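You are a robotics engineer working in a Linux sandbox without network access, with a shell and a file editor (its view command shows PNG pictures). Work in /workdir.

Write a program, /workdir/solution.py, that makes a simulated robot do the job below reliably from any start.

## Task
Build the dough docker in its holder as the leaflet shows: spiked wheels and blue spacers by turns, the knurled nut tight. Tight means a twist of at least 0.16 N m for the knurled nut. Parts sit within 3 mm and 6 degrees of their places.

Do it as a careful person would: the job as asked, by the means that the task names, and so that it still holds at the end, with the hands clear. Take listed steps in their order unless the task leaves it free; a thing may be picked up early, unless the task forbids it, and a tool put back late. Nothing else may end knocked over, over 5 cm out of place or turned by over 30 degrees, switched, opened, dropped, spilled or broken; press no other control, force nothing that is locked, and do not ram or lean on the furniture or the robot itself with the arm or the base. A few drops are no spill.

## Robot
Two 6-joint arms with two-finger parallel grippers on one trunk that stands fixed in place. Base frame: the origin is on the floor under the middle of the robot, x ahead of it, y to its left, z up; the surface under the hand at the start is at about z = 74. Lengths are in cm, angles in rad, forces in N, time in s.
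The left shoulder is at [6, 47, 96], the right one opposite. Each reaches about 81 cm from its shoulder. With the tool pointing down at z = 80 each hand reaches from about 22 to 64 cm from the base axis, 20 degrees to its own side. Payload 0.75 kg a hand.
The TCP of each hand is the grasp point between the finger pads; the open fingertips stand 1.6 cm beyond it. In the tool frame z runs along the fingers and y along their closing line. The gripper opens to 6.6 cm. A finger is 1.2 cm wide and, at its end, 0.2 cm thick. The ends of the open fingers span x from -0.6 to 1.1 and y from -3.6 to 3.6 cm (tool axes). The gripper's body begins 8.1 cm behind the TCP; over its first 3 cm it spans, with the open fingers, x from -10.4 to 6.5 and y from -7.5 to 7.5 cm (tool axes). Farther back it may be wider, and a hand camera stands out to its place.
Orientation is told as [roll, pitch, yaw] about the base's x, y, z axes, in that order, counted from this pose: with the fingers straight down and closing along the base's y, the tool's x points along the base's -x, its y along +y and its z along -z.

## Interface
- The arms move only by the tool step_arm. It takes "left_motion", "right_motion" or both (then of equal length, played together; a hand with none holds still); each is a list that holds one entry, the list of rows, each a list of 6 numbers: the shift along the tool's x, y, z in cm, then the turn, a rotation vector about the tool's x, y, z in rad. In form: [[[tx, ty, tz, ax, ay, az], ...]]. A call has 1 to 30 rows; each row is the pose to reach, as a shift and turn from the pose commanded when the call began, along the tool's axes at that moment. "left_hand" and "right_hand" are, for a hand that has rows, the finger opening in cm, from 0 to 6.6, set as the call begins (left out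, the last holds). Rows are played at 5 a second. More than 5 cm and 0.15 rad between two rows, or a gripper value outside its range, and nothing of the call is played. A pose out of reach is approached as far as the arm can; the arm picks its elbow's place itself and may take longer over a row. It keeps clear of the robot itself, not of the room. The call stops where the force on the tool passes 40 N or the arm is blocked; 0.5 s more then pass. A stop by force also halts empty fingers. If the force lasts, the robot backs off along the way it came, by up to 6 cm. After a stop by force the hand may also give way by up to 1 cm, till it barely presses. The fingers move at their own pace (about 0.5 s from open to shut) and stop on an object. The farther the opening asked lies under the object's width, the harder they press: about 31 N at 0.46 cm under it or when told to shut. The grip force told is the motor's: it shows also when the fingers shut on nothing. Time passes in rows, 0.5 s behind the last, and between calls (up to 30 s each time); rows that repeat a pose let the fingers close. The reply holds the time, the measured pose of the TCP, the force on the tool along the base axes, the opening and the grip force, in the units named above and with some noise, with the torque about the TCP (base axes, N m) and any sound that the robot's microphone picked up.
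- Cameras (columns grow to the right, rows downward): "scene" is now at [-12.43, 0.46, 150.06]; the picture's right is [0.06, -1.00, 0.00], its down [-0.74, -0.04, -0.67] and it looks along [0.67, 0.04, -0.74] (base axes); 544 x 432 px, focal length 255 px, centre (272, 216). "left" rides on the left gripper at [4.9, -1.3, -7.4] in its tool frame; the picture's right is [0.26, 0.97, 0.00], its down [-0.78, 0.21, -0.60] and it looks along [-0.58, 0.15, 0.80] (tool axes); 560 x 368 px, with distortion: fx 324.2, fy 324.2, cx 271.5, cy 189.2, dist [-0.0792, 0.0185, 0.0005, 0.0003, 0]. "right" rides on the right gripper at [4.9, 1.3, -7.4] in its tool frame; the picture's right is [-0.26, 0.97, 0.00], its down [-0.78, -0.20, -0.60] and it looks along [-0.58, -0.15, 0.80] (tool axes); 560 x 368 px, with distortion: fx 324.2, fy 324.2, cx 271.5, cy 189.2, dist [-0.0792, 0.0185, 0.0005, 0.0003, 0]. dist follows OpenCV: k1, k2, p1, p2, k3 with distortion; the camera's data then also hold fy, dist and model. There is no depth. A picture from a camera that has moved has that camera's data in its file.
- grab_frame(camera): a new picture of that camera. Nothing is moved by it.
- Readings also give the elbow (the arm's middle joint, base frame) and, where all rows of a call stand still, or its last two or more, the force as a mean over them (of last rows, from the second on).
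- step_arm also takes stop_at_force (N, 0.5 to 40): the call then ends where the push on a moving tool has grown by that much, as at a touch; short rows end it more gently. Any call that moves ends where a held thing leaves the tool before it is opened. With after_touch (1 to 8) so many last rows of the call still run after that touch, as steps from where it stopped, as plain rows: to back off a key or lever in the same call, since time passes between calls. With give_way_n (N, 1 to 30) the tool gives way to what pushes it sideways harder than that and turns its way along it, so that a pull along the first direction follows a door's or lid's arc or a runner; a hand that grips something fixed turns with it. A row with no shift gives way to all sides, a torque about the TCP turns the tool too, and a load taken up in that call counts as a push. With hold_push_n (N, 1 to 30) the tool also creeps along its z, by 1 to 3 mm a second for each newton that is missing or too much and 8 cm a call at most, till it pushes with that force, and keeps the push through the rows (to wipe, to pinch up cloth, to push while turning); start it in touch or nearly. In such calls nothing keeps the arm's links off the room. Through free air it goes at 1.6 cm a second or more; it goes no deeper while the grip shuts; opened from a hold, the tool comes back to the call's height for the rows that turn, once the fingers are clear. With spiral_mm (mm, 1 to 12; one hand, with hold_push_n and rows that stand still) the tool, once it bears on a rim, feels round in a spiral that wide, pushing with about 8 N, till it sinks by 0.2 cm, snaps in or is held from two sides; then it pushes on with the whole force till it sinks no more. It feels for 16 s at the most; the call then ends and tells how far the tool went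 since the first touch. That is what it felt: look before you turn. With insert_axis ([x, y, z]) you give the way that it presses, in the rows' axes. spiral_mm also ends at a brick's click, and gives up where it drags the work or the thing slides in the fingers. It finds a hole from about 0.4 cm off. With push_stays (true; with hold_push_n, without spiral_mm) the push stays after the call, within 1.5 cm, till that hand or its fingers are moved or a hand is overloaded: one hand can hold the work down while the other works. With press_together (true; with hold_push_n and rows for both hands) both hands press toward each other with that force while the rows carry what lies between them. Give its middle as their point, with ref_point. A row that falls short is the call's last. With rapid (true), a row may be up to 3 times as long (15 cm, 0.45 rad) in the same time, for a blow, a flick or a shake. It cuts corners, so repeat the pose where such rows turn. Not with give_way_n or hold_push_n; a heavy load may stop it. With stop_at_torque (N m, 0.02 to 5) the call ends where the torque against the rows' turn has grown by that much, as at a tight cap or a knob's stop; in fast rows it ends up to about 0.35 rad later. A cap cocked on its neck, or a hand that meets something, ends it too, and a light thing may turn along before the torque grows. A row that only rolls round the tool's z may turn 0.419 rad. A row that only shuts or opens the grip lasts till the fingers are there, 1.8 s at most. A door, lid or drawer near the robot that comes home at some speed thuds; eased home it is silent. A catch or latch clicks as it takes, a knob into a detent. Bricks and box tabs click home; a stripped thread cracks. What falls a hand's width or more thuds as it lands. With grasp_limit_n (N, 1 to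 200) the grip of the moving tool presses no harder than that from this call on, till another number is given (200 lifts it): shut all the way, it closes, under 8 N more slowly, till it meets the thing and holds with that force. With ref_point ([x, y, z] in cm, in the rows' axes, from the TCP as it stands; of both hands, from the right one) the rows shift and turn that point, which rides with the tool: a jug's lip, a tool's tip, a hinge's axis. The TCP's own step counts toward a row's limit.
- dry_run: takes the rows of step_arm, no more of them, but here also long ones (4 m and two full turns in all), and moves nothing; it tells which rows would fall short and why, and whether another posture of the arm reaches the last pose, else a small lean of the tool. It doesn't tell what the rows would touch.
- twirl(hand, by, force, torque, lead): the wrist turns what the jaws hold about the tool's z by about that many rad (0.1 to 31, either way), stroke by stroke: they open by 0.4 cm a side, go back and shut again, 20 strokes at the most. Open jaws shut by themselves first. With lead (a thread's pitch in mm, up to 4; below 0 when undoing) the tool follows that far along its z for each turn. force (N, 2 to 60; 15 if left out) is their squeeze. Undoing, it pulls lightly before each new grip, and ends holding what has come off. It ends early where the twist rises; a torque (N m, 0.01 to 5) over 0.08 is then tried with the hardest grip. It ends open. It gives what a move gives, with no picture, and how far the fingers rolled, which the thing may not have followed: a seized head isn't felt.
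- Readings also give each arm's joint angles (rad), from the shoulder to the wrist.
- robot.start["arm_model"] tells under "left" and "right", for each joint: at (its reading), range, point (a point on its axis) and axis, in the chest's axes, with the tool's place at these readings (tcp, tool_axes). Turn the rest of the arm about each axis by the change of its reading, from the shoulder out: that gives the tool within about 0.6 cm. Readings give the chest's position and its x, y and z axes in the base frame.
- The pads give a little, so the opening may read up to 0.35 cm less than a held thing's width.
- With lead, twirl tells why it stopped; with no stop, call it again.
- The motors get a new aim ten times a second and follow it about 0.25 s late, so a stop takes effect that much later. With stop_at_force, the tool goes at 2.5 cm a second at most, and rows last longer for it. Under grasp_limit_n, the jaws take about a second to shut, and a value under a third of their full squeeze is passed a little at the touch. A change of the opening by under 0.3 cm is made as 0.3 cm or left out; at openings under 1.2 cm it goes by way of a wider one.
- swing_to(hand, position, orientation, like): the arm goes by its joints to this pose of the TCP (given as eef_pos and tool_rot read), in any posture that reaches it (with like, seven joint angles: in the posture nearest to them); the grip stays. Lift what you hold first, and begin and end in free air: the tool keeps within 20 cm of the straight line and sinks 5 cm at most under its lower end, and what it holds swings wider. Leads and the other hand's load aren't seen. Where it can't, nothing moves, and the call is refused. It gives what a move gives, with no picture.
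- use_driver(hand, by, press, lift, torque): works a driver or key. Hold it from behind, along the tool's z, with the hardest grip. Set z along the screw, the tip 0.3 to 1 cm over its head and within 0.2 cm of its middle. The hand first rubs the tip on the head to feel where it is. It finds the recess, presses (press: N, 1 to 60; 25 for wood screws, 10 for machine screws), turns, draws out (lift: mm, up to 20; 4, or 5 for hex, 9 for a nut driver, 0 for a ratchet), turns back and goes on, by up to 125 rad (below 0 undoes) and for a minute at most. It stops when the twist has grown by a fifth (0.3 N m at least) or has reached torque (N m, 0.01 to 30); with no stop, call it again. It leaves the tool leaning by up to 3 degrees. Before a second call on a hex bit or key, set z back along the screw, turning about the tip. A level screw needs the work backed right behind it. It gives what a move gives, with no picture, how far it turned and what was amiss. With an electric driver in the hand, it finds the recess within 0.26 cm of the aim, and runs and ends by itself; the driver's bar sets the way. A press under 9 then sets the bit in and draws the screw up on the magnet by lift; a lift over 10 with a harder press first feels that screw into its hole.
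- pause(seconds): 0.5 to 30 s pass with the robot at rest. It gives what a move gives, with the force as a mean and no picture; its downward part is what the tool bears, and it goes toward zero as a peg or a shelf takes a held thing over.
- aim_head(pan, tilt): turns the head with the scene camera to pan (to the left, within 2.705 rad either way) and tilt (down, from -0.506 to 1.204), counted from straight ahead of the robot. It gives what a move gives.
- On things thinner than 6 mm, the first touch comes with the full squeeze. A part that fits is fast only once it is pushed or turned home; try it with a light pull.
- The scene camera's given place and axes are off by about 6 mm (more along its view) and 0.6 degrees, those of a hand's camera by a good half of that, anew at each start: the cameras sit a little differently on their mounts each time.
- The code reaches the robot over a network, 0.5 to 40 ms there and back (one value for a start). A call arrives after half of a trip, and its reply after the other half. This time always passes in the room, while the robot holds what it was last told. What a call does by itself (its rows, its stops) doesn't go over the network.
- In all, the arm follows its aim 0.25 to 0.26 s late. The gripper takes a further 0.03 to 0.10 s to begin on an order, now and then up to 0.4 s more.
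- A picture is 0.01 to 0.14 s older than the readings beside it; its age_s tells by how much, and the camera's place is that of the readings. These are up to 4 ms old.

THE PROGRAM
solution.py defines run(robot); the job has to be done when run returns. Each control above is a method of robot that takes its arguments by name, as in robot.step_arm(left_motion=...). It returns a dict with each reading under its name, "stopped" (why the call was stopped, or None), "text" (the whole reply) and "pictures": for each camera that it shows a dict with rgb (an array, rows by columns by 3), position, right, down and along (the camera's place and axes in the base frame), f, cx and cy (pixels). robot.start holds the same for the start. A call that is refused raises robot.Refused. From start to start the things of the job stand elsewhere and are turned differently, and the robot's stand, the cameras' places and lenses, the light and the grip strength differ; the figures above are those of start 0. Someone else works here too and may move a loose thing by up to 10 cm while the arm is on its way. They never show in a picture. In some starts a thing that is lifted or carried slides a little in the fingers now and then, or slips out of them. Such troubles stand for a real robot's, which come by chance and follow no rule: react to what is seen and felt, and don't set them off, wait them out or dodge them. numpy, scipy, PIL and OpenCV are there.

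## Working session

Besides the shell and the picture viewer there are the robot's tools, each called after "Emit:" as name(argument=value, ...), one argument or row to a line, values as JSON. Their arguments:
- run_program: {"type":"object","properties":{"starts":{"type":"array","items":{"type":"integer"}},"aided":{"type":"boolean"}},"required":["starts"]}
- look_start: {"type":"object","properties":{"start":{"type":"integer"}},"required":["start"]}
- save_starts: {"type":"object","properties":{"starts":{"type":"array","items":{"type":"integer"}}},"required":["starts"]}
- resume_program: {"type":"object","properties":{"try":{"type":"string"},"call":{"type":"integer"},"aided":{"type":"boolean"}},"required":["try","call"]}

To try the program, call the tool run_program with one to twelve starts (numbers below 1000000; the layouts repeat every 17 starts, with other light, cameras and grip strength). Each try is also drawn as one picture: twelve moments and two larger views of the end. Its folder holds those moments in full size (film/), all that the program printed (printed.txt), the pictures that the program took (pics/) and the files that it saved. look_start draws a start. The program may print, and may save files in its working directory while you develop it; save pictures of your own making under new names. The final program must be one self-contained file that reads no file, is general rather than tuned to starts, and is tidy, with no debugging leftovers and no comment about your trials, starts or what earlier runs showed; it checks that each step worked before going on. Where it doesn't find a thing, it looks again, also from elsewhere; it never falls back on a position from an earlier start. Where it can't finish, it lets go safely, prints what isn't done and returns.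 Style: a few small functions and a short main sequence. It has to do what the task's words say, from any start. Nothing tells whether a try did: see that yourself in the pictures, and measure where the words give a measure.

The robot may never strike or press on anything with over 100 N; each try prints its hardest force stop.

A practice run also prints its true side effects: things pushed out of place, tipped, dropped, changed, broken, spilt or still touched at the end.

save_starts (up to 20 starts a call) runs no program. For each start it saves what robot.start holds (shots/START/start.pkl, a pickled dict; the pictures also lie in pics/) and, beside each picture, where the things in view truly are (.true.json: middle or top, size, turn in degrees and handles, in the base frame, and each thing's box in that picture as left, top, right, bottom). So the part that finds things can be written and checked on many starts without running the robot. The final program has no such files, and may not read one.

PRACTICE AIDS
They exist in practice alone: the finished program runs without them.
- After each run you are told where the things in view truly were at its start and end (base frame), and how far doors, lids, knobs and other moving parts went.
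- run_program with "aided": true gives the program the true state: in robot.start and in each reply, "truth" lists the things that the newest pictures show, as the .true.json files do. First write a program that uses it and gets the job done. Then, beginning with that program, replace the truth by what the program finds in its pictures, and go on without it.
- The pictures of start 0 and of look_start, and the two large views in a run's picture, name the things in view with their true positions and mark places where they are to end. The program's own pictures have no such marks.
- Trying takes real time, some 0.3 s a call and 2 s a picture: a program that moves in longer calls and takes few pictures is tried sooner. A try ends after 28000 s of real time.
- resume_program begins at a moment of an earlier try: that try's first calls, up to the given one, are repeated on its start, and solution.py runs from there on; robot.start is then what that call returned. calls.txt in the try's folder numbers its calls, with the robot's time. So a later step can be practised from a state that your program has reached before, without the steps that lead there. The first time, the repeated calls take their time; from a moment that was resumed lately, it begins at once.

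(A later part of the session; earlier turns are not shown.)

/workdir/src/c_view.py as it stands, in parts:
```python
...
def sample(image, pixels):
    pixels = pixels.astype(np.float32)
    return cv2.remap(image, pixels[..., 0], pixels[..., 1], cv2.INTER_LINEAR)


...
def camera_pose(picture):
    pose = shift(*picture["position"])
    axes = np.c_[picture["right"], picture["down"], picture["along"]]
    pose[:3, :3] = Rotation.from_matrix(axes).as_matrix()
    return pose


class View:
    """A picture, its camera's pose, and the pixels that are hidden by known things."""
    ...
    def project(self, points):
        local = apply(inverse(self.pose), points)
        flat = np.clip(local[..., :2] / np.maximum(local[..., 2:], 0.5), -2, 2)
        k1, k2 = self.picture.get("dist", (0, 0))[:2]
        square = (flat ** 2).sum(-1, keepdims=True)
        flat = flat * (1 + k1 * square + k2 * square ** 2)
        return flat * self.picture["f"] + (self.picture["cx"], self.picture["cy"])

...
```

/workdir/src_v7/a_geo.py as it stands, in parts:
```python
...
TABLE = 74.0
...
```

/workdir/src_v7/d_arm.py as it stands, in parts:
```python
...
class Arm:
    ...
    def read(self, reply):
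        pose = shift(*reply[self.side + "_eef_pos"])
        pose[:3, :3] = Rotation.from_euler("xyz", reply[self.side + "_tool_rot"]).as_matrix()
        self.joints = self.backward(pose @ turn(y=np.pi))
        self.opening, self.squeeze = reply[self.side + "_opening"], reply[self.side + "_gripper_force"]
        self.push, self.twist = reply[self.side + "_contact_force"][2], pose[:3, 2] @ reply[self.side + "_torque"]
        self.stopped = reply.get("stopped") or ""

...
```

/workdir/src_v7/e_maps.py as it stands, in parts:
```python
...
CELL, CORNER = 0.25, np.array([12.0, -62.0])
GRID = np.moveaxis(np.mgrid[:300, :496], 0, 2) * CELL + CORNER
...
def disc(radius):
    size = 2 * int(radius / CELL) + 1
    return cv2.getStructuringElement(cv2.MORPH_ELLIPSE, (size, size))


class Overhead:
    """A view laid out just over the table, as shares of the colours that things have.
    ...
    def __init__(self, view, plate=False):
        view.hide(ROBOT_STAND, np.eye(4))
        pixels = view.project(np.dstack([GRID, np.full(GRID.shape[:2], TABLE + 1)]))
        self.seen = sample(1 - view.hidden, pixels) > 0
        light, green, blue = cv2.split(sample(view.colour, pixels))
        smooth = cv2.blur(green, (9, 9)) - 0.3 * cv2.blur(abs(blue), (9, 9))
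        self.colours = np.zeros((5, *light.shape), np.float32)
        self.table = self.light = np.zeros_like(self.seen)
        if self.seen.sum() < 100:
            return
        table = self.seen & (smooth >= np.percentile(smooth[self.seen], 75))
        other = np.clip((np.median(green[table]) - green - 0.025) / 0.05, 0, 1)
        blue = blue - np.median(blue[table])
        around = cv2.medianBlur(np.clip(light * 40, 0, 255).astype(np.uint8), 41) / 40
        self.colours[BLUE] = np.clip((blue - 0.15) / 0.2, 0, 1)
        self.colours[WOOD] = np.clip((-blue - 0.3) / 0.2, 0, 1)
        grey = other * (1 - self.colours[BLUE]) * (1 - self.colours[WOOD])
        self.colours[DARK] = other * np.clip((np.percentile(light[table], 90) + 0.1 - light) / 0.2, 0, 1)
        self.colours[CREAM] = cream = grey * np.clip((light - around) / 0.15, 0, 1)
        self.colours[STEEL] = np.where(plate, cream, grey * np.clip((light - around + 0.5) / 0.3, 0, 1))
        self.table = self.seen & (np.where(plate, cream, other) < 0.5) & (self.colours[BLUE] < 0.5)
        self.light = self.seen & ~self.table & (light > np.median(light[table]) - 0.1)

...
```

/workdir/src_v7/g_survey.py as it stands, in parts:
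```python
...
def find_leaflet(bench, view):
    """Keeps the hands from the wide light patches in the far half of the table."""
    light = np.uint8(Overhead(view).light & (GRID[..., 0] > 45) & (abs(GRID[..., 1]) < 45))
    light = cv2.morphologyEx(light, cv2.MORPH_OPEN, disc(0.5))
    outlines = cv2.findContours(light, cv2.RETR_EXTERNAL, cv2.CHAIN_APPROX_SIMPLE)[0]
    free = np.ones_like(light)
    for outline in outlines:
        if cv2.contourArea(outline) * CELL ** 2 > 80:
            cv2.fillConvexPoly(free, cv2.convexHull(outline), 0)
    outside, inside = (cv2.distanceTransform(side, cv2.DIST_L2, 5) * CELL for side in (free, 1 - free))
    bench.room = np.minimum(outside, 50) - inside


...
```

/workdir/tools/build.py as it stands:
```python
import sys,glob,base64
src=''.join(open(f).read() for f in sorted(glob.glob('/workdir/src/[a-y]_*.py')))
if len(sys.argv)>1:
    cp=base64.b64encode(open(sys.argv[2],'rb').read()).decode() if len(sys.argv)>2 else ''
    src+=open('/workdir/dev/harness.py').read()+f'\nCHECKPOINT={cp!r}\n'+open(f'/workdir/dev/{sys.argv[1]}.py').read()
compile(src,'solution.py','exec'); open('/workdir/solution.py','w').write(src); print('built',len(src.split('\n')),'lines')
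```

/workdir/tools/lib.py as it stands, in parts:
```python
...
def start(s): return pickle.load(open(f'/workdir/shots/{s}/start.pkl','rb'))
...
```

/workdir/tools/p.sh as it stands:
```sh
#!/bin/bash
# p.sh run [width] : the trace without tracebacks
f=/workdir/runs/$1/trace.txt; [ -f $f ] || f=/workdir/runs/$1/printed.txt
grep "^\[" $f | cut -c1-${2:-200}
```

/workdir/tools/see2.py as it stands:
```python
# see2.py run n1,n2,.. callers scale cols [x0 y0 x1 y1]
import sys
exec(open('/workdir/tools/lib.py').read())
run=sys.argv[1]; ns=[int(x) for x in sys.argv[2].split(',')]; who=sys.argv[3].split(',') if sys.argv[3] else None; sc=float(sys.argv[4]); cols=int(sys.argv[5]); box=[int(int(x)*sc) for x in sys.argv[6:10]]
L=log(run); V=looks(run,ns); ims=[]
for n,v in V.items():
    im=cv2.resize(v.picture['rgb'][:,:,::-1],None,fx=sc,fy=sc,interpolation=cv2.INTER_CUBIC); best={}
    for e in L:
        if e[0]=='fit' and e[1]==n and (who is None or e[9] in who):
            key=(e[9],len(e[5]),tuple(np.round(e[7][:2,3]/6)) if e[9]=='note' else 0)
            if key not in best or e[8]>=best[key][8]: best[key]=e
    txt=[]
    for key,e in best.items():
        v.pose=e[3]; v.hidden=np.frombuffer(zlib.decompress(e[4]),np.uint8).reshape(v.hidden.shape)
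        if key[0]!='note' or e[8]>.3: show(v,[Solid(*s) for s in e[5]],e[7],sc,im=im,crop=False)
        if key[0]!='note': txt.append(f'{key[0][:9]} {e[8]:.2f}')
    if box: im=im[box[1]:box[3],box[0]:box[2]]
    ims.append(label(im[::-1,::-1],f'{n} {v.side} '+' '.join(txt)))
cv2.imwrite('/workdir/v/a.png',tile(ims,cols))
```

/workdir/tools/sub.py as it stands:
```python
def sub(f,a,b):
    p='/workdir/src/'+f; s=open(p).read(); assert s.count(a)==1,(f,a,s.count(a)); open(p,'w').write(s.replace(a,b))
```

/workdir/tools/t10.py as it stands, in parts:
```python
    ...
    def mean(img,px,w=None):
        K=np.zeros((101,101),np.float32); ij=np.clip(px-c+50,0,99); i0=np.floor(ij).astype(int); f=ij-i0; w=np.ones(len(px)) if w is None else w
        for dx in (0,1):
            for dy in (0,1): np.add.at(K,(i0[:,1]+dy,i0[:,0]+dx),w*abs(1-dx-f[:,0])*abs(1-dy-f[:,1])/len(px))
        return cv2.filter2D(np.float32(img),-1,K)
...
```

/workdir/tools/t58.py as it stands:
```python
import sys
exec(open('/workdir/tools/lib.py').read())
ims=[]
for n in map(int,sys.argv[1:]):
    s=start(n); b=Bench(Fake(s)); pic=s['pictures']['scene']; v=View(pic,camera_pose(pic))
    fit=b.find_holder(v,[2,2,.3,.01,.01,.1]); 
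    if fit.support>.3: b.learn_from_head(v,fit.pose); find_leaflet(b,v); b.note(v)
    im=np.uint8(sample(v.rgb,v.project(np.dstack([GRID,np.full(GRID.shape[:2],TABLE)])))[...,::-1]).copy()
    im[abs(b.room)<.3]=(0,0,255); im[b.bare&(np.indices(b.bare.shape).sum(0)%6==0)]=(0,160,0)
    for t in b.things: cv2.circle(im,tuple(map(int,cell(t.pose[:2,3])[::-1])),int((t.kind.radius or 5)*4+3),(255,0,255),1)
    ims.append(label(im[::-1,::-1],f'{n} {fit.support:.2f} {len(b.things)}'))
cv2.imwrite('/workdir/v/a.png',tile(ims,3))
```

View /workdir/v/a.png

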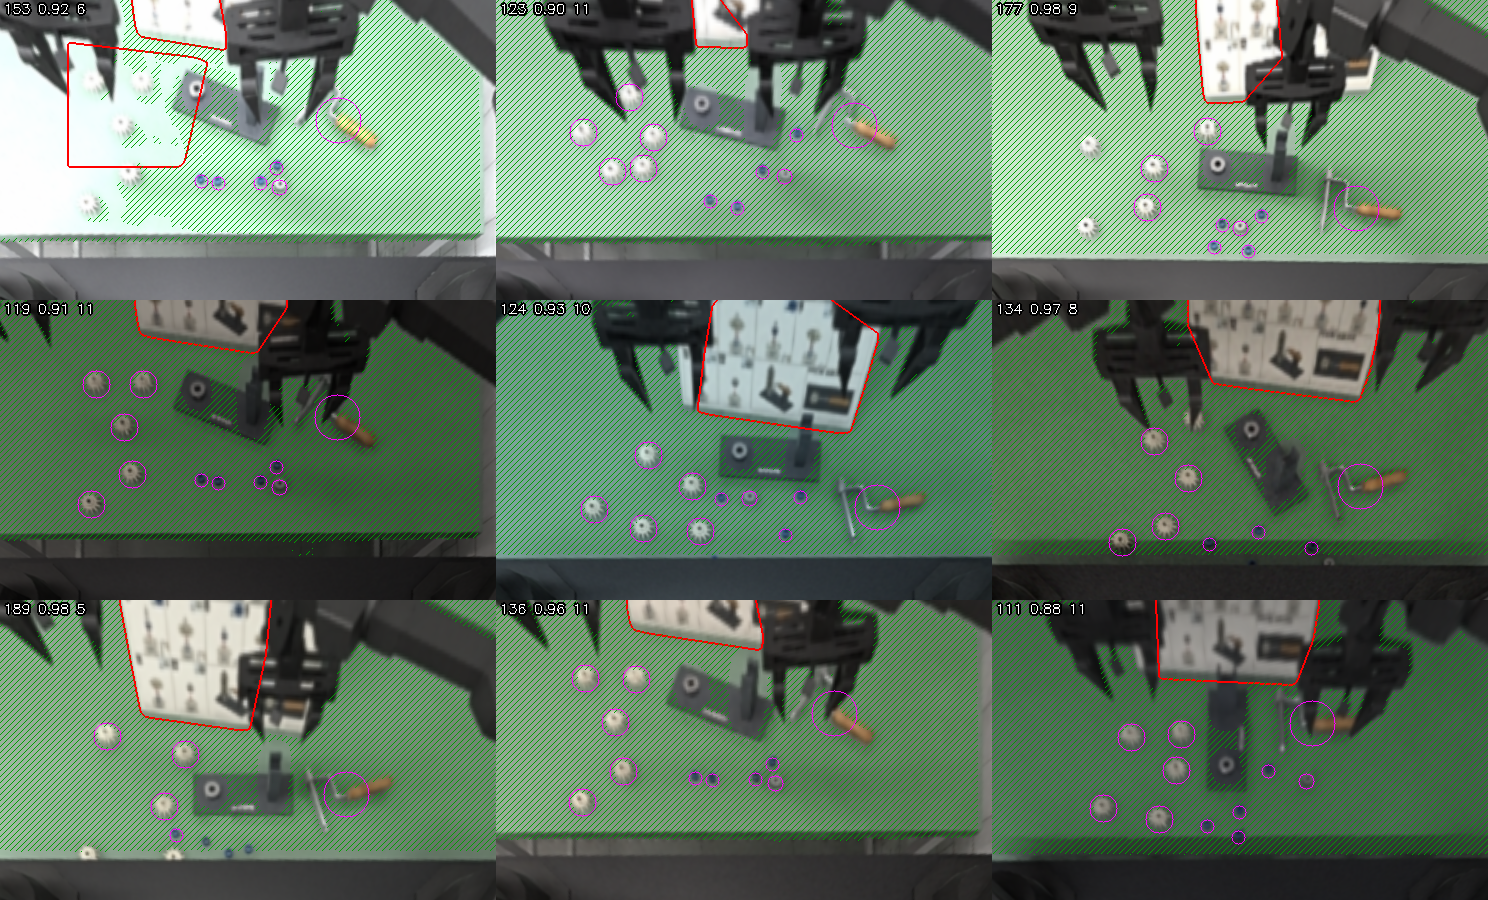

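```bash
cd /workdir; cat > tools/t59.py <<'E'
import sys
exec(open('/workdir/tools/lib.py').read())
R=[]
for n in range(100,200):
    s=start(n); pic=s['pictures']['scene']; v=View(pic,camera_pose(pic)); o=Overhead(v)
    L=sample(v.colour,v.project(np.dstack([GRID,np.full(GRID.shape[:2],TABLE+1)])))[...,0]
    con=cv2.dilate(L,disc(2.5))-cv2.erode(L,disc(2.5))
    light = np.uint8(o.light & (GRID[..., 0] > 45) & (abs(GRID[..., 1]) < 45))
    light = cv2.morphologyEx(light, cv2.MORPH_OPEN, disc(0.5))
    for c in cv2.findContours(light, cv2.RETR_EXTERNAL, cv2.CHAIN_APPROX_SIMPLE)[0]:
        if cv2.contourArea(c)*CELL**2>80:
            m=cv2.drawContours(np.zeros_like(light),[c],0,1,-1)>0; R.append((round(float(np.median(con[m])),2),round(float(np.percentile(con[m],25)),2),n,int(cv2.contourArea(c)*CELL**2)))
print(sorted(R)[:14],len(R),len({r[2] for r in R}))
E
python3 tools/t59.py
```

```text
[(0.08, 0.02, 153, 626), (0.15, 0.12, 153, 218), (0.36, 0.31, 156, 570), (0.4, 0.33, 142, 375), (0.4, 0.36, 143, 466), (0.41, 0.35, 159, 458), (0.41, 0.36, 106, 202), (0.42, 0.36, 173, 645), (0.42, 0.37, 165, 708), (0.43, 0.34, 180, 556), (0.43, 0.36, 121, 971), (0.43, 0.37, 113, 570), (0.43, 0.37, 164, 493), (0.43, 0.37, 181, 293)] 112 100
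```

```bash
cd /workdir; python3 - <<'E'
exec(open('/workdir/tools/sub.py').read())
sub('e_maps.py','''        self.table = self.light = np.zeros_like(self.seen)
''','''        self.table = self.light = np.zeros_like(self.seen)
        self.printed = cv2.morphologyEx(light, cv2.MORPH_GRADIENT, disc(2.5)) > 0.06
''')
sub('g_survey.py','''    """Keeps the hands from the wide light patches in the far half of the table."""
    light = np.uint8(Overhead(view).light & (GRID[..., 0] > 45) & (abs(GRID[..., 1]) < 45))
''','''    """Keeps the hands from the wide, light, printed patches in the far half of the table."""
    overhead = Overhead(view)
    light = np.uint8(overhead.light & (GRID[..., 0] > 45) & (abs(GRID[..., 1]) < 45))
''')
sub('g_survey.py','''        if cv2.contourArea(outline) * CELL ** 2 > 80:
''','''        patch = cv2.fillPoly(np.zeros_like(light), [outline], 1) > 0
        if patch.sum() * CELL ** 2 > 85 and overhead.printed[patch].mean() > 0.75:
''')
E
python3 tools/t58.py 153 123 177 ; for n in 53 55 56 59 60; do echo "== $n"; tools/p.sh 045_start$n 200 | grep -B3 -A7 -E "SETBACK.*(not where)"; done
```

```text
== 53
[419 588s]   shut_on 2.7 2.55 28.4
[425 602s]   land [-0.23 -0.01  0.13] [0.4, 0.4, -0.9] [(4.76, 1.4), (0.08, 1.4), (0.03, 3.9), (-0.05, 6.5)]
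[427 605s]   put_down [25.52  1.09]
[430 615s] SETBACK the nut is not where it was @ attempt>fit_nut>seat>seat_nut>fetch>move_part>pick>approach>measure
[432 623s]   locate_holder [38.91  1.24] -89.9 true ([38.0, 1.0, 79.4], -90.0, 0)
[434 628s]   learn_from_holder False {13: 0.87}
[436 630s]   learn_from_holder False {13: 0.97}
[438 635s]   locate_holder [38.92  1.23] -89.9 true ([38.0, 1.0, 79.4], -90.0, 0)
[440 641s]   learn_from_holder True {13: 0.91}
[440 641s]   calibrate left [38.92  1.3 ] -89.9 true ([38.0, 1.0, 79.4], -90.0, 0)
[440 641s]   search True {'nut': 1}
== 55
[269 408s]   learn_from_holder True {13: 0.92}
[269 408s]   calibrate left [49.46  5.66] -71.3 true ([49.1, 5.0, 79.4], -72.0, 0)
[271 410s]   search True {'nut': 1, 'wheel': 3, 'spacer': 2}
[273 413s] SETBACK the wheel is not where it was @ attempt>thread_part>fetch>pick>approach>measure
[275 419s]   locate_holder [49.49  5.72] -71.2 true ([49.1, 5.0, 79.4], -72.0, 0)
[277 421s]   learn_from_holder True {13: 0.93}
[277 421s]   calibrate left [49.46  5.56] -71.3 true ([49.1, 5.0, 79.4], -72.0, 0)
[277 421s]   search True {'nut': 1, 'spacer': 2, 'wheel': 3}
[279 425s]   measure left lean 0.44 wheel 0 {14: 0.98} [48.24 41.58 73.82] moved 0.7 true ([48.4, 40.9, 74.7], -91.0, 0)
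[286 432s]   land [-0.01  0.01 -0.03] [1.6, -0.7, -1.4] [(0.16, -0.1), (0.12, -0.2), (-0.04, 6.6), (-0.04, 9.9)]
[287 433s]   shut_on 5.6 5.36 25.6
== 56
[60 126s]   put_down [35.95 19.05]
[60 126s]   plan_pull [-2.  2.  0.] []
[60 126s] pull [-2.  2.  0.] [46.05  0.21] -97.5 true ([49.0, -8.7, 79.4], -96.0, 0)
[62 135s] SETBACK the holder is not where it was @ attempt>set_frame>bring_holder>pull
[64 139s]   locate_holder [49.15 -8.23] -94.9 true ([49.0, -8.7, 79.4], -96.0, 0)
[66 146s]   learn_from_holder True {4: 0.9}
[66 146s]   calibrate right [49.05 -8.28] -94.8 true ([49.0, -8.7, 79.4], -96.0, 0)
[66 146s]   search True {'wheel': 5, 'spacer': 4, 'frame': 1, 'nut': 1}
[66 146s]   plan_pull [-2. 14.  0.] []
[66 146s] pull [-1.  7.  0.] [49.05 -8.28] -94.8 true ([49.0, -8.7, 79.4], -96.0, 0)
[76 169s]   land [ 0.17 -0.24 -0.14] [3.3, -6.5, -0.5] [(0.2, 0.4), (-0.01, 2.6), (-0.03, 3.9), (-0.02, 5.5)]
== 59
[21 51s]   search True {'wheel': 5, 'nut': 1, 'frame': 1, 'spacer': 4}
[21 51s] == mark find the things
[21 51s]   plan_pull [-4.  8.  0.] [('wheel', array([45.39, 10.26])), ('spacer', array([ 34.49, -14.18]))]
[24 65s] SETBACK the wheel is not where it was @ attempt>set_frame>bring_holder>move_part>pick>approach>measure
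[26 71s]   locate_holder [ 42.73 -10.69] -93.8 true ([42.4, -10.3, 79.4], -93.0, 0)
[28 77s]   learn_from_holder True {4: 1.0}
[28 77s]   calibrate right [ 42.74 -10.65] -93.8 true ([42.4, -10.3, 79.4], -93.0, 0)
[28 77s]   search True {'nut': 1, 'frame': 1, 'wheel': 5, 'spacer': 4}
[28 77s]   plan_pull [-4.  8.  0.] [('wheel', array([40.73,  7.54])), ('spacer', array([ 34.51, -14.19]))]
[31 94s]   measure left lean 0.3 wheel 0 {14: 1.0, 2: 0.1} [40.52  7.37 73.79] moved 0.3 true ([40.1, 7.8, 74.7], 175.0, 0)
[38 102s]   land [ 0.08 -0.03 -0.05] [1.9, -3.1, -0.7] [(0.38, 1.1), (0.09, 0.8), (0.0, 4.4), (0.0, 8.2)]
== 60
```

View /workdir/v/a.png

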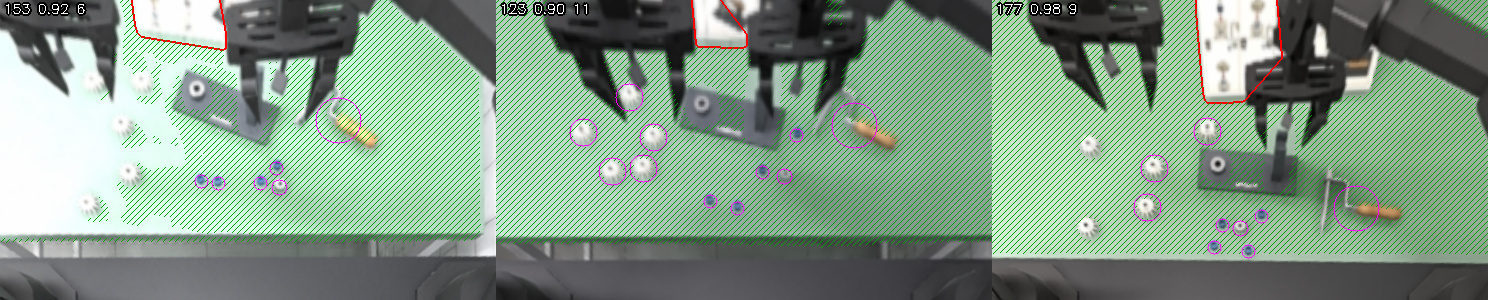

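```bash
cd /workdir; tools/p.sh 045_start53 200 | awk '/\[370 /,/\[475 /' | grep -v "sink\|learn_from\|calibrate" | head -40; grep -h "learn_from_holder" runs/045*/trace.txt | awk '{print $4}' | sort | uniq -c; grep "learn_from_holder False" runs/045*/trace.txt | cut -c10-100;  python3 tools/see2.py 045_start55 271,273 '' 1.2 2; cp v/a.png v/b.png; python3 tools/see2.py 045_start53 412,430,434,436 '' 1.2 2
```

```text
     11 False
    115 True
start52/trace.txt:[754 1284s]   learn_from_holder False {13: 0.84}
start52/trace.txt:[904 1592s]   learn_from_holder False {13: 0.78}
start52/trace.txt:[923 1642s]   learn_from_holder False {13: 0.95}
start53/trace.txt:[380 501s]   learn_from_holder False {13: 0.89}
start53/trace.txt:[382 503s]   learn_from_holder False {13: 0.98}
start53/trace.txt:[434 628s]   learn_from_holder False {13: 0.87}
start53/trace.txt:[436 630s]   learn_from_holder False {13: 0.97}
start57/trace.txt:[10 16s]   learn_from_holder False {4: 0.61}
start57/trace.txt:[12 19s]   learn_from_holder False {4: 0.95}
start60/trace.txt:[19 51s]   learn_from_holder False {4: 0.8}
start60/trace.txt:[23 59s]   learn_from_holder False {4: 0.72}
```

View /workdir/v/b.png

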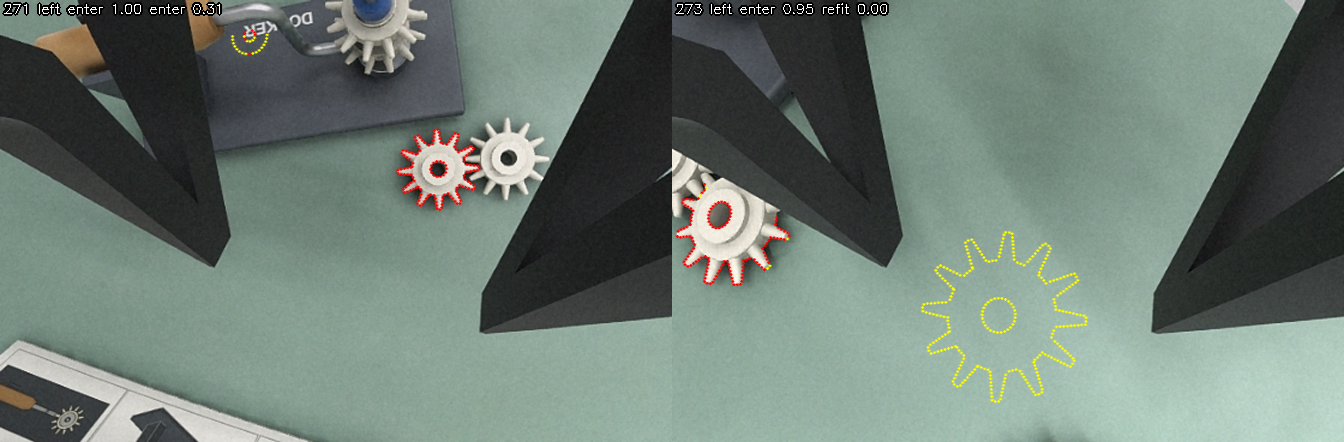

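View /workdir/v/a.png

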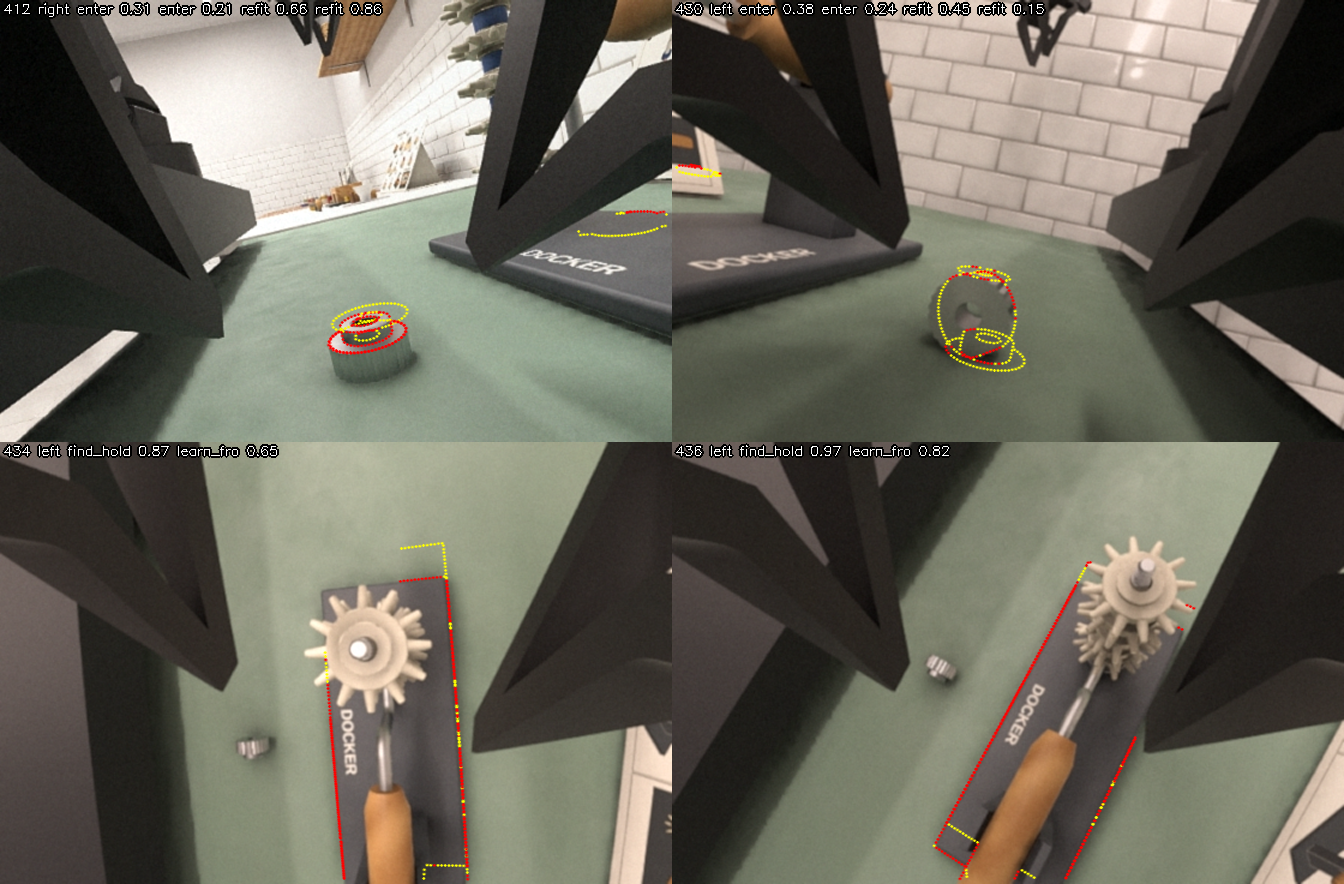

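```bash
cd /workdir; python3 tools/build.py all
```

```text
built 1918 lines
```

Emit:
run_program(
  starts=[52,153,123,177,115,119,134,124,120,160,149,137],
  aided=true,
)

```text
start 52: the program ran to its end; ended at 1655 s after 970 calls; force stops 0; side effects: none; picture: runs/051_start52/film.png
truly, at the start (base frame, cm): docker holder middle [38.9, -4.6, 79.4], turned 100.0 degrees; docker frame middle [34.9, -36.1, 75.3], turned -81.0 degrees; spiked wheel middle [22.4, 12.4, 74.7], turned -29.0 degrees; spiked wheel middle [22.5, 23.7, 74.7], turned 83.0 degrees; spiked wheel middle [35.1, 15.6, 74.7], turned 93.0 degrees; spiked wheel middle [44.0, 35.1, 74.7], turned 46.0 degrees; spiked wheel middle [44.9, 17.5, 74.7], turned 101.0 degrees; knurled nut middle [24.8, -20.4, 74.7], turned -111.0 degrees; leaflet middle [68.6, 8.0, 87.3], turned -97.0 degrees
truly, at the end (base frame, cm): docker holder middle [35.1, 9.2, 79.4], turned 99.0 degrees; docker frame middle [34.9, 10.7, 83.2], turned 98.0 degrees; spiked wheel middle [36.2, 1.8, 88.8], turned 13.0 degrees; spiked wheel middle [36.1, 1.8, 86.4], turned 134.0 degrees; spiked wheel middle [36.2, 1.8, 84.0], turned 165.0 degrees; spiked wheel middle [36.2, 1.8, 81.7], turned 55.0 degrees; spiked wheel middle [36.2, 1.8, 79.3], turned 105.0 degrees; knurled nut middle [36.2, 1.8, 90.7], turned -52.0 degrees; leaflet middle [68.6, 8.0, 87.3], turned -97.0 degrees
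ERROR Unfinished()
setbacks 8

start 153: the program ran to its end; ended at 752 s after 525 calls; force stops 0; side effects: none; picture: runs/051_start153/film.png
truly, at the start (base frame, cm): docker holder middle [58.9, 4.6, 79.4], turned -112.0 degrees; docker frame middle [56.0, -24.2, 75.3], turned -124.0 degrees; spiked wheel middle [42.8, 28.7, 74.7], turned -82.0 degrees; wheel spacer middle [41.4, 11.1, 74.5], turned 54.0 degrees; spiked wheel middle [35.3, 38.9, 74.7], turned -109.0 degrees; wheel spacer middle [40.9, 6.8, 74.5], turned -101.0 degrees; spiked wheel middle [54.8, 30.5, 74.7], turned -125.0 degrees; wheel spacer middle [44.9, -8.0, 74.5], turned 65.0 degrees; spiked wheel middle [65.5, 37.5, 74.7], turned -98.0 degrees; wheel spacer middle [41.0, -3.9, 74.5], turned 90.0 degrees; spiked wheel middle [65.6, 25.5, 74.7], turned 64.0 degrees; knurled nut middle [39.5, -8.5, 74.7], turned 46.0 degrees
truly, at the end (base frame, cm): docker holder middle [50.8, 10.7, 79.4], turned -81.0 degrees; docker frame middle [51.0, 9.2, 83.2], turned -82.0 degrees; spiked wheel middle [49.6, 18.0, 81.7], turned 30.0 degrees; spiked wheel middle [49.6, 18.0, 86.4], turned 136.0 degrees; spiked wheel middle [49.7, 18.0, 79.3], turned -120.0 degrees; spiked wheel middle [49.6, 18.0, 84.0], turned -104.0 degrees; spiked wheel middle [49.7, 18.0, 88.8], turned 76.0 degrees; knurled nut middle [49.6, 18.0, 90.5], turned 96.0 degrees
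setbacks 1

start 123: the program ran to its end; ended at 884 s after 615 calls; force stops 0; side effects: none; picture: runs/051_start123/film.png
truly, at the start (base frame, cm): docker holder middle [56.6, 2.1, 79.4], turned -104.0 degrees; docker frame middle [55.0, -29.3, 75.3], turned -118.0 degrees; spiked wheel middle [44.8, 24.2, 74.7], turned 177.0 degrees; wheel spacer middle [36.8, 7.9, 74.5], turned 20.0 degrees; spiked wheel middle [43.9, 32.0, 74.7], turned -91.0 degrees; wheel spacer middle [35.2, 1.0, 74.5], turned -151.0 degrees; spiked wheel middle [52.4, 21.7, 74.7], turned 12.0 degrees; wheel spacer middle [53.2, -14.0, 74.5], turned -4.0 degrees; spiked wheel middle [53.5, 39.1, 74.7], turned 63.0 degrees; wheel spacer middle [44.1, -5.2, 74.5], turned 159.0 degrees; spiked wheel middle [62.8, 27.3, 74.7], turned -16.0 degrees; knurled nut middle [42.4, -10.8, 74.7], turned 154.0 degrees
truly, at the end (base frame, cm): docker holder middle [48.8, 2.9, 79.4], turned -65.0 degrees; docker frame middle [49.4, 1.6, 83.2], turned -65.0 degrees; spiked wheel middle [45.7, 9.8, 84.0], turned 179.0 degrees; spiked wheel middle [45.7, 9.7, 86.4], turned -136.0 degrees; spiked wheel middle [45.7, 9.8, 88.8], turned -4.0 degrees; spiked wheel middle [45.7, 9.8, 81.7], turned 59.0 degrees; spiked wheel middle [45.7, 9.8, 79.3], turned -32.0 degrees; knurled nut middle [45.7, 9.7, 90.5], turned 128.0 degrees
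setbacks 1

start 177: the program ran to its end; ended at 700 s after 459 calls; force stops 0; side effects: none; picture: runs/051_start177/film.png
truly, at the start (base frame, cm): docker holder middle [44.3, -0.9, 79.4], turned -94.0 degrees; docker frame middle [35.9, -29.6, 75.3], turned -98.0 degrees; spiked wheel middle [35.3, 24.8, 74.7], turned -51.0 degrees; wheel spacer middle [25.6, 7.4, 74.5], turned 49.0 degrees; spiked wheel middle [30.1, 39.7, 74.7], turned 137.0 degrees; wheel spacer middle [31.2, 5.4, 74.5], turned -111.0 degrees; spiked wheel middle [45.5, 23.0, 74.7], turned 105.0 degrees; wheel spacer middle [24.6, -1.4, 74.5], turned 175.0 degrees; spiked wheel middle [50.8, 39.5, 74.7], turned 121.0 degrees; wheel spacer middle [33.8, -4.6, 74.5], turned -170.0 degrees; spiked wheel middle [55.3, 9.4, 74.7], turned -102.0 degrees; knurled nut middle [30.3, 0.8, 74.7], turned 18.0 degrees; leaflet middle [74.5, -10.3, 87.3], turned -87.0 degrees
truly, at the end (base frame, cm): docker holder middle [44.3, -0.9, 79.4], turned -94.0 degrees; docker frame middle [44.1, -2.4, 83.2], turned -94.0 degrees; spiked wheel middle [44.8, 6.6, 81.7], turned -120.0 degrees; spiked wheel middle [44.8, 6.6, 84.0], turned -1.0 degrees; spiked wheel middle [44.8, 6.6, 86.4], turned 180.0 degrees; spiked wheel middle [44.8, 6.6, 79.3], turned 0.0 degrees; spiked wheel middle [44.8, 6.6, 88.8], turned -90.0 degrees; knurled nut middle [44.8, 6.6, 90.5], turned 71.0 degrees
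setbacks 3

start 115: the program ran to its end; ended at 832 s after 522 calls; force stops 0; side effects: none; picture: runs/051_start115/film.png
truly, at the start (base frame, cm): docker holder middle [38.3, 0.1, 79.4], turned 91.0 degrees; docker frame middle [39.3, -29.7, 75.3], turned -96.0 degrees; spiked wheel middle [28.3, 18.6, 74.7], turned -91.0 degrees; wheel spacer middle [25.8, 12.4, 74.5], turned 88.0 degrees; spiked wheel middle [23.9, 31.8, 74.7], turned 72.0 degrees; wheel spacer middle [25.0, 2.9, 74.5], turned -176.0 degrees; spiked wheel middle [36.0, 17.7, 74.7], turned -18.0 degrees; spiked wheel middle [40.7, 32.5, 74.7], turned 88.0 degrees; wheel spacer middle [29.4, -14.0, 74.5], turned -58.0 degrees; spiked wheel middle [45.1, 20.0, 74.7], turned -44.0 degrees; leaflet middle [61.8, 11.0, 87.3], turned -88.0 degrees
truly, at the end (base frame, cm): docker holder middle [36.2, 3.0, 79.4], turned 50.0 degrees; docker frame middle [37.2, 4.1, 83.2], turned 49.0 degrees; spiked wheel middle [31.3, -2.7, 81.7], turned 15.0 degrees; spiked wheel middle [31.4, -2.7, 86.4], turned 165.0 degrees; spiked wheel middle [31.3, -2.7, 84.0], turned 0.0 degrees; spiked wheel middle [31.3, -2.7, 79.3], turned -15.0 degrees; spiked wheel middle [31.4, -2.7, 88.8], turned -75.0 degrees; knurled nut middle [31.3, -2.7, 90.5], turned -3.0 degrees
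setbacks 3

start 119: the program ran to its end; ended at 727 s after 520 calls; force stops 0; side effects: none; picture: runs/051_start119/film.png
truly, at the start (base frame, cm): docker holder middle [58.9, 4.6, 79.4], turned -112.0 degrees; docker frame middle [56.0, -24.2, 75.3], turned -124.0 degrees; spiked wheel middle [42.8, 28.7, 74.7], turned -82.0 degrees; wheel spacer middle [41.4, 11.1, 74.5], turned 54.0 degrees; spiked wheel middle [35.3, 38.9, 74.7], turned -109.0 degrees; wheel spacer middle [40.9, 6.8, 74.5], turned -101.0 degrees; spiked wheel middle [54.8, 30.5, 74.7], turned -125.0 degrees; wheel spacer middle [44.9, -8.0, 74.5], turned 65.0 degrees; spiked wheel middle [65.5, 37.5, 74.7], turned -98.0 degrees; wheel spacer middle [41.0, -3.9, 74.5], turned 90.0 degrees; spiked wheel middle [65.6, 25.5, 74.7], turned 64.0 degrees; knurled nut middle [39.5, -8.5, 74.7], turned 46.0 degrees
truly, at the end (base frame, cm): docker holder middle [51.5, 11.0, 79.4], turned -81.0 degrees; docker frame middle [51.7, 9.6, 83.2], turned -82.0 degrees; spiked wheel middle [50.5, 18.5, 81.7], turned -120.0 degrees; spiked wheel middle [50.4, 18.5, 84.0], turned 150.0 degrees; spiked wheel middle [50.5, 18.5, 86.4], turned -136.0 degrees; spiked wheel middle [50.5, 18.5, 79.3], turned -105.0 degrees; spiked wheel middle [50.5, 18.5, 88.8], turned 75.0 degrees; knurled nut middle [50.5, 18.5, 90.5], turned 103.0 degrees
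setbacks 0

start 134: the program ran to its end; ended at 812 s after 518 calls; force stops 0; side effects: none; picture: runs/051_start134/film.png
truly, at the start (base frame, cm): docker holder middle [46.9, -8.3, 79.4], turned -150.0 degrees; docker frame middle [41.8, -32.7, 75.3], turned -74.0 degrees; spiked wheel middle [31.2, 16.6, 74.7], turned 143.0 degrees; wheel spacer middle [27.3, 6.0, 74.5], turned -60.0 degrees; spiked wheel middle [27.4, 27.5, 74.7], turned -72.0 degrees; spiked wheel middle [43.2, 11.0, 74.7], turned -76.0 degrees; wheel spacer middle [30.2, -6.3, 74.5], turned -93.0 degrees; spiked wheel middle [52.5, 19.3, 74.7], turned -76.0 degrees; wheel spacer middle [26.3, -19.5, 74.5], turned 147.0 degrees; spiked wheel middle [57.8, 9.4, 74.7], turned 123.0 degrees; knurled nut middle [21.6, -23.5, 74.7], turned -102.0 degrees; leaflet middle [76.2, -12.0, 87.3], turned -97.0 degrees
truly, at the end (base frame, cm): docker holder middle [38.1, -1.5, 79.4], turned -104.0 degrees; docker frame middle [37.7, -2.9, 83.2], turned -105.0 degrees; spiked wheel middle [39.9, 5.8, 86.4], turned 58.0 degrees; spiked wheel middle [40.0, 5.8, 84.0], turned 39.0 degrees; spiked wheel middle [40.0, 5.8, 81.7], turned -122.0 degrees; spiked wheel middle [40.0, 5.8, 79.3], turned -90.0 degrees; spiked wheel middle [40.0, 5.8, 88.8], turned 102.0 degrees; knurled nut middle [40.0, 5.8, 90.5], turned 171.0 degrees
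setbacks 1

start 124: the program ran to its end; ended at 1431 s after 695 calls; force stops 0; side effects: none; picture: runs/051_start124/film.png
truly, at the start (base frame, cm): docker holder middle [46.2, -6.5, 79.4], turned -94.0 degrees; docker frame middle [34.8, -34.2, 75.3], turned -77.0 degrees; spiked wheel middle [28.6, 10.9, 74.7], turned 150.0 degrees; spiked wheel middle [29.4, 25.1, 74.7], turned -179.0 degrees; wheel spacer middle [36.8, 5.7, 74.5], turned -6.0 degrees; spiked wheel middle [39.9, 12.9, 74.7], turned -126.0 degrees; wheel spacer middle [27.8, -10.3, 74.5], turned -98.0 degrees; spiked wheel middle [34.3, 37.4, 74.7], turned 162.0 degrees; wheel spacer middle [37.3, -14.1, 74.5], turned -16.0 degrees; spiked wheel middle [47.4, 23.8, 74.7], turned 103.0 degrees; knurled nut middle [36.4, -1.4, 74.7], turned 136.0 degrees; leaflet middle [66.4, -7.1, 87.3], turned -99.0 degrees
truly, at the end (base frame, cm): docker holder middle [46.4, 5.5, 79.4], turned -98.0 degrees; docker frame middle [46.6, 5.0, 83.8], turned -102.0 degrees; spiked wheel middle [28.6, 10.9, 74.7], turned 150.0 degrees; wheel spacer middle [21.2, 7.3, 74.5], turned 114.0 degrees; spiked wheel middle [29.4, 25.1, 74.7], turned -179.0 degrees; wheel spacer middle [36.8, 5.7, 74.5], turned -6.0 degrees; spiked wheel middle [37.9, 15.7, 74.7], turned -77.0 degrees; wheel spacer middle [27.8, -10.3, 74.5], turned -98.0 degrees; spiked wheel middle [34.3, 37.4, 74.7], turned 162.0 degrees; wheel spacer middle [37.3, -14.1, 74.5], turned -16.0 degrees; spiked wheel middle [47.4, 23.8, 74.7], turned 103.0 degrees; knurled nut middle [36.4, -1.4, 74.7], turned 136.0 degrees; leaflet middle [66.4, -7.1, 87.3], turned -99.0 degrees
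ERROR Unfinished()
setbacks 7

start 120: the program ran to its end; ended at 1609 s after 1010 calls; force stops 0; side effects: none; picture: runs/051_start120/film.png
truly, at the start (base frame, cm): docker holder middle [38.9, -4.6, 79.4], turned 100.0 degrees; docker frame middle [34.9, -36.1, 75.3], turned -81.0 degrees; spiked wheel middle [22.4, 12.5, 74.7], turned -29.0 degrees; wheel spacer middle [28.2, -6.2, 74.5], turned -13.0 degrees; spiked wheel middle [22.5, 23.7, 74.7], turned 83.0 degrees; wheel spacer middle [27.7, 5.2, 74.5], turned -3.0 degrees; spiked wheel middle [35.1, 15.6, 74.7], turned 93.0 degrees; spiked wheel middle [44.0, 35.1, 74.7], turned 46.0 degrees; wheel spacer middle [27.0, -14.2, 74.5], turned -119.0 degrees; spiked wheel middle [44.9, 17.5, 74.7], turned 101.0 degrees; knurled nut middle [24.8, -20.4, 74.7], turned -111.0 degrees; leaflet middle [68.6, 8.0, 87.3], turned -97.0 degrees
truly, at the end (base frame, cm): docker holder middle [35.8, 9.0, 79.4], turned 104.0 degrees; docker frame middle [35.4, 10.4, 83.2], turned 104.0 degrees; spiked wheel middle [37.6, 1.8, 86.4], turned 29.0 degrees; spiked wheel middle [32.1, 15.1, 85.6], turned 136.0 degrees; spiked wheel middle [37.6, 1.7, 81.7], turned -164.0 degrees; wheel spacer middle [37.6, 1.8, 87.6], turned 63.0 degrees; spiked wheel middle [37.7, 1.8, 79.3], turned -60.0 degrees; spiked wheel middle [37.6, 1.8, 84.1], turned 135.0 degrees; knurled nut middle [24.8, -20.4, 74.7], turned -111.0 degrees; leaflet middle [68.6, 8.0, 87.3], turned -97.0 degrees
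ERROR KeyError('too many setbacks')
setbacks 12

start 160: the program ran to its end; ended at 869 s after 533 calls; force stops 0; side effects: none; picture: runs/051_start160/film.png
truly, at the start (base frame, cm): docker holder middle [44.3, -0.9, 79.4], turned -94.0 degrees; docker frame middle [35.9, -29.6, 75.3], turned -98.0 degrees; spiked wheel middle [35.3, 24.8, 74.7], turned -51.0 degrees; wheel spacer middle [25.6, 7.4, 74.5], turned 49.0 degrees; spiked wheel middle [30.1, 39.7, 74.7], turned 137.0 degrees; wheel spacer middle [31.2, 5.4, 74.5], turned -112.0 degrees; spiked wheel middle [45.5, 23.0, 74.7], turned 105.0 degrees; wheel spacer middle [24.6, -1.4, 74.5], turned 175.0 degrees; spiked wheel middle [50.8, 39.4, 74.7], turned 121.0 degrees; wheel spacer middle [33.8, -4.6, 74.5], turned -170.0 degrees; spiked wheel middle [55.3, 9.4, 74.7], turned -102.0 degrees; knurled nut middle [30.3, 0.8, 74.7], turned 18.0 degrees
truly, at the end (base frame, cm): docker holder middle [44.3, -0.9, 79.4], turned -94.0 degrees; docker frame middle [44.1, -2.4, 83.2], turned -94.0 degrees; spiked wheel middle [44.9, 6.5, 79.3], turned -120.0 degrees; spiked wheel middle [44.8, 6.5, 86.4], turned -151.0 degrees; spiked wheel middle [44.8, 6.6, 81.7], turned 59.0 degrees; spiked wheel middle [44.8, 6.6, 84.0], turned 119.0 degrees; spiked wheel middle [44.8, 6.5, 88.8], turned -93.0 degrees; knurled nut middle [44.8, 6.5, 90.5], turned 73.0 degrees
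setbacks 7

start 149: the program ran to its end; ended at 894 s after 598 calls; force stops 0; side effects: none; picture: runs/051_start149/film.png
truly, at the start (base frame, cm): docker holder middle [38.3, 0.1, 79.4], turned 91.0 degrees; docker frame middle [39.3, -29.7, 75.3], turned -96.0 degrees; spiked wheel middle [28.3, 18.6, 74.7], turned -91.0 degrees; spiked wheel middle [23.9, 31.8, 74.7], turned 72.0 degrees; spiked wheel middle [36.0, 17.7, 74.7], turned -18.0 degrees; spiked wheel middle [40.7, 32.5, 74.7], turned 88.0 degrees; spiked wheel middle [45.1, 20.0, 74.7], turned -44.0 degrees; leaflet middle [61.8, 11.0, 87.3], turned -88.0 degrees
truly, at the end (base frame, cm): docker holder middle [36.1, 5.7, 79.4], turned 79.0 degrees; docker frame middle [36.4, 7.1, 83.2], turned 79.0 degrees; spiked wheel middle [34.8, -1.7, 84.0], turned -15.0 degrees; spiked wheel middle [34.8, -1.6, 86.4], turned -136.0 degrees; spiked wheel middle [34.8, -1.6, 81.7], turned 165.0 degrees; spiked wheel middle [34.8, -1.7, 79.3], turned 14.0 degrees; spiked wheel middle [34.7, -1.7, 88.8], turned -61.0 degrees; knurled nut middle [34.7, -1.6, 90.5], turned -17.0 degrees
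setbacks 3

start 137: the program ran to its end; ended at 663 s after 428 calls; force stops 0; side effects: none; picture: runs/051_start137/film.png
truly, at the start (base frame, cm): docker holder middle [38.9, -4.6, 79.4], turned 100.0 degrees; docker frame middle [34.9, -36.1, 75.3], turned -81.0 degrees; spiked wheel middle [22.4, 12.4, 74.7], turned -29.0 degrees; spiked wheel middle [22.5, 23.7, 74.7], turned 83.0 degrees; wheel spacer middle [27.7, 5.2, 74.5], turned -3.0 degrees; spiked wheel middle [35.1, 15.6, 74.7], turned 93.0 degrees; spiked wheel middle [44.0, 35.1, 74.7], turned 46.0 degrees; wheel spacer middle [27.0, -14.2, 74.5], turned -119.0 degrees; spiked wheel middle [44.9, 17.5, 74.7], turned 101.0 degrees; knurled nut middle [24.8, -20.4, 74.7], turned -111.0 degrees; leaflet middle [68.6, 8.0, 87.3], turned -97.0 degrees
truly, at the end (base frame, cm): docker holder middle [35.7, 9.0, 79.4], turned 101.0 degrees; docker frame middle [35.4, 10.4, 83.2], turned 101.0 degrees; spiked wheel middle [22.4, 12.4, 74.7], turned -29.0 degrees; spiked wheel middle [37.2, 1.6, 86.5], turned 165.0 degrees; spiked wheel middle [37.2, 1.6, 81.7], turned 164.0 degrees; spiked wheel middle [37.2, 1.5, 79.3], turned -75.0 degrees; spiked wheel middle [37.2, 1.6, 84.1], turned 105.0 degrees; knurled nut middle [24.8, -20.4, 74.7], turned -111.0 degrees; leaflet middle [68.6, 8.0, 87.3], turned -97.0 degrees
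ERROR Unfinished()
setbacks 7
```

```bash
cd /workdir; for n in 52 153 123 177 115 134 124 120 160 149 137; do echo "== $n"; tools/p.sh 051_start$n 170 | grep -E "SETBACK" | sed 's/attempt>//'; done
```

```text
== 52
[125 247s] SETBACK the axle's tip is not where it should be @ set_frame>sight_tip
[619 1013s] SETBACK the nut is not to be seen on the axle @ fit_nut>screw_down>sight_nut
[675 1115s] SETBACK the nut is not where it was @ fit_nut>seat>seat_nut>fetch>pick>approach>measure
[731 1216s] SETBACK the nut is not where it was @ fit_nut>seat>seat_nut>fetch>pick>approach>measure
[763 1272s] SETBACK the nut is not where it was @ fit_nut>seat>seat_nut>fetch>pick>approach>measure
[797 1334s] SETBACK the nut is not where it was @ fit_nut>seat>seat_nut>fetch>pick>approach>measure
[910 1551s] SETBACK the nut is not where it was @ fit_nut>seat>seat_nut>fetch>pick>approach>measure
[970 1654s] SETBACK the nut is not where it was @ fit_nut>seat>seat_nut>fetch>pick>approach>measure
== 153
[185 300s] SETBACK the wheel did not slide down the axle @ thread_part>guide_down
== 123
[507 695s] SETBACK the nut did not go over the tip @ fit_nut>seat>seat_nut>slip_on
== 177
[67 136s] SETBACK the wheel is not where it was @ thread_part>fetch>pick>approach>measure
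[74 161s] SETBACK the wheel is not where it was @ thread_part>fetch>pick>approach>measure
[106 209s] SETBACK something slipped out of the left hand @ thread_part>guide_down>slip_on>aim_at_tip>sight_tip>travel>follow>play
== 115
[54 109s] SETBACK something slipped out of the left hand @ set_frame>bring_holder>move_part>put_down>travel>follow>play
[105 205s] SETBACK the frame is not to be seen over the holder @ set_frame>insert>sight_frame
[272 461s] SETBACK something slipped out of the left hand @ thread_part>fetch>pick>slide>follow>play
== 134
[101 199s] SETBACK the frame is not where it was @ set_frame>pick>approach>measure
== 124
[93 203s] SETBACK the frame is not to be seen over the holder @ set_frame>insert>sight_frame
[117 258s] SETBACK the axle's tip is not where it should be @ set_frame>sight_tip
[239 524s] SETBACK the axle's tip is not where it should be @ set_frame>sight_tip
[363 760s] SETBACK the axle's tip is not where it should be @ set_frame>sight_tip
[469 971s] SETBACK the axle's tip is not where it should be @ set_frame>sight_tip
[577 1193s] SETBACK the axle's tip is not where it should be @ set_frame>sight_tip
[695 1431s] SETBACK the axle's tip is not where it should be @ set_frame>sight_tip
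== 120
[107 206s] SETBACK the fingers did not get hold @ set_frame>hand_over>take>shut_on
[119 237s] SETBACK the axle's tip is not where it should be @ set_frame>hand_over>sight_tip
[149 295s] SETBACK the axle's tip is not where it should be @ set_frame>hand_over>sight_tip
[162 330s] SETBACK the axle's tip is not where it should be @ set_frame>hand_over>sight_tip
[358 601s] SETBACK the spacer did not slide down the axle @ thread_part>guide_down
[529 840s] SETBACK something slipped out of the left hand @ thread_part>fetch>pick>slide>follow>play
[559 886s] SETBACK something slipped out of the left hand @ thread_part>guide_down>slip_on>aim_at_tip>sight_tip>travel>follow>play
[581 919s] SETBACK something slipped out of the left hand @ thread_part>guide_down>slip_on>aim_at_tip>sight_tip>travel>follow>play
[713 1148s] SETBACK no part is to be had that is needed now @ thread_part>fetch>move_part>drag_out
[850 1360s] SETBACK no part is to be had that is needed now @ thread_part>fetch>move_part>drag_out
[897 1433s] SETBACK the wheel is not where it was @ thread_part>fetch>move_part>pick>approach>measure
[1010 1610s] SETBACK no part is to be had that is needed now @ thread_part>fetch>move_part>drag_out
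== 160
[36 83s] SETBACK the axle's tip is not where it should be @ set_frame>hand_over>sight_tip
[47 110s] SETBACK the axle's tip is not where it should be @ set_frame>hand_over>sight_tip
[85 177s] SETBACK the fingers did not get hold @ set_frame>hand_over>take>shut_on
[105 217s] SETBACK the fingers did not get hold @ set_frame>hand_over>take>shut_on
[121 248s] SETBACK the frame is not where it was @ set_frame>pick>approach>measure
[260 454s] SETBACK the spacer is not where it was @ thread_part>fetch>pick>approach>measure
[385 617s] SETBACK no way to hold the spacer over the axle @ thread_part>guide_down>slip_on>aim_at_tip
== 149
[102 190s] SETBACK the axle's tip is not where it should be @ set_frame>hand_over>sight_tip
[114 222s] SETBACK the axle's tip is not where it should be @ set_frame>hand_over>sight_tip
[372 572s] SETBACK the wheel did not slide down the axle @ thread_part>guide_down
== 137
[367 550s] SETBACK the spacer is not where it was @ thread_part>fetch>pick>approach>measure
[408 610s] SETBACK no part is to be had that is needed now @ thread_part>fetch>move_part>drag_out
[412 621s] SETBACK no part is to be had that is needed now @ thread_part>fetch>move_part>drag_out
[416 632s] SETBACK no part is to be had that is needed now @ thread_part>fetch>move_part>drag_out
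[420 640s] SETBACK no part is to be had that is needed now @ thread_part>fetch>move_part>drag_out
[424 650s] SETBACK no part is to be had that is needed now @ thread_part>fetch>move_part>drag_out
[428 663s] SETBACK no part is to be had that is needed now @ thread_part>fetch>move_part>drag_out
```

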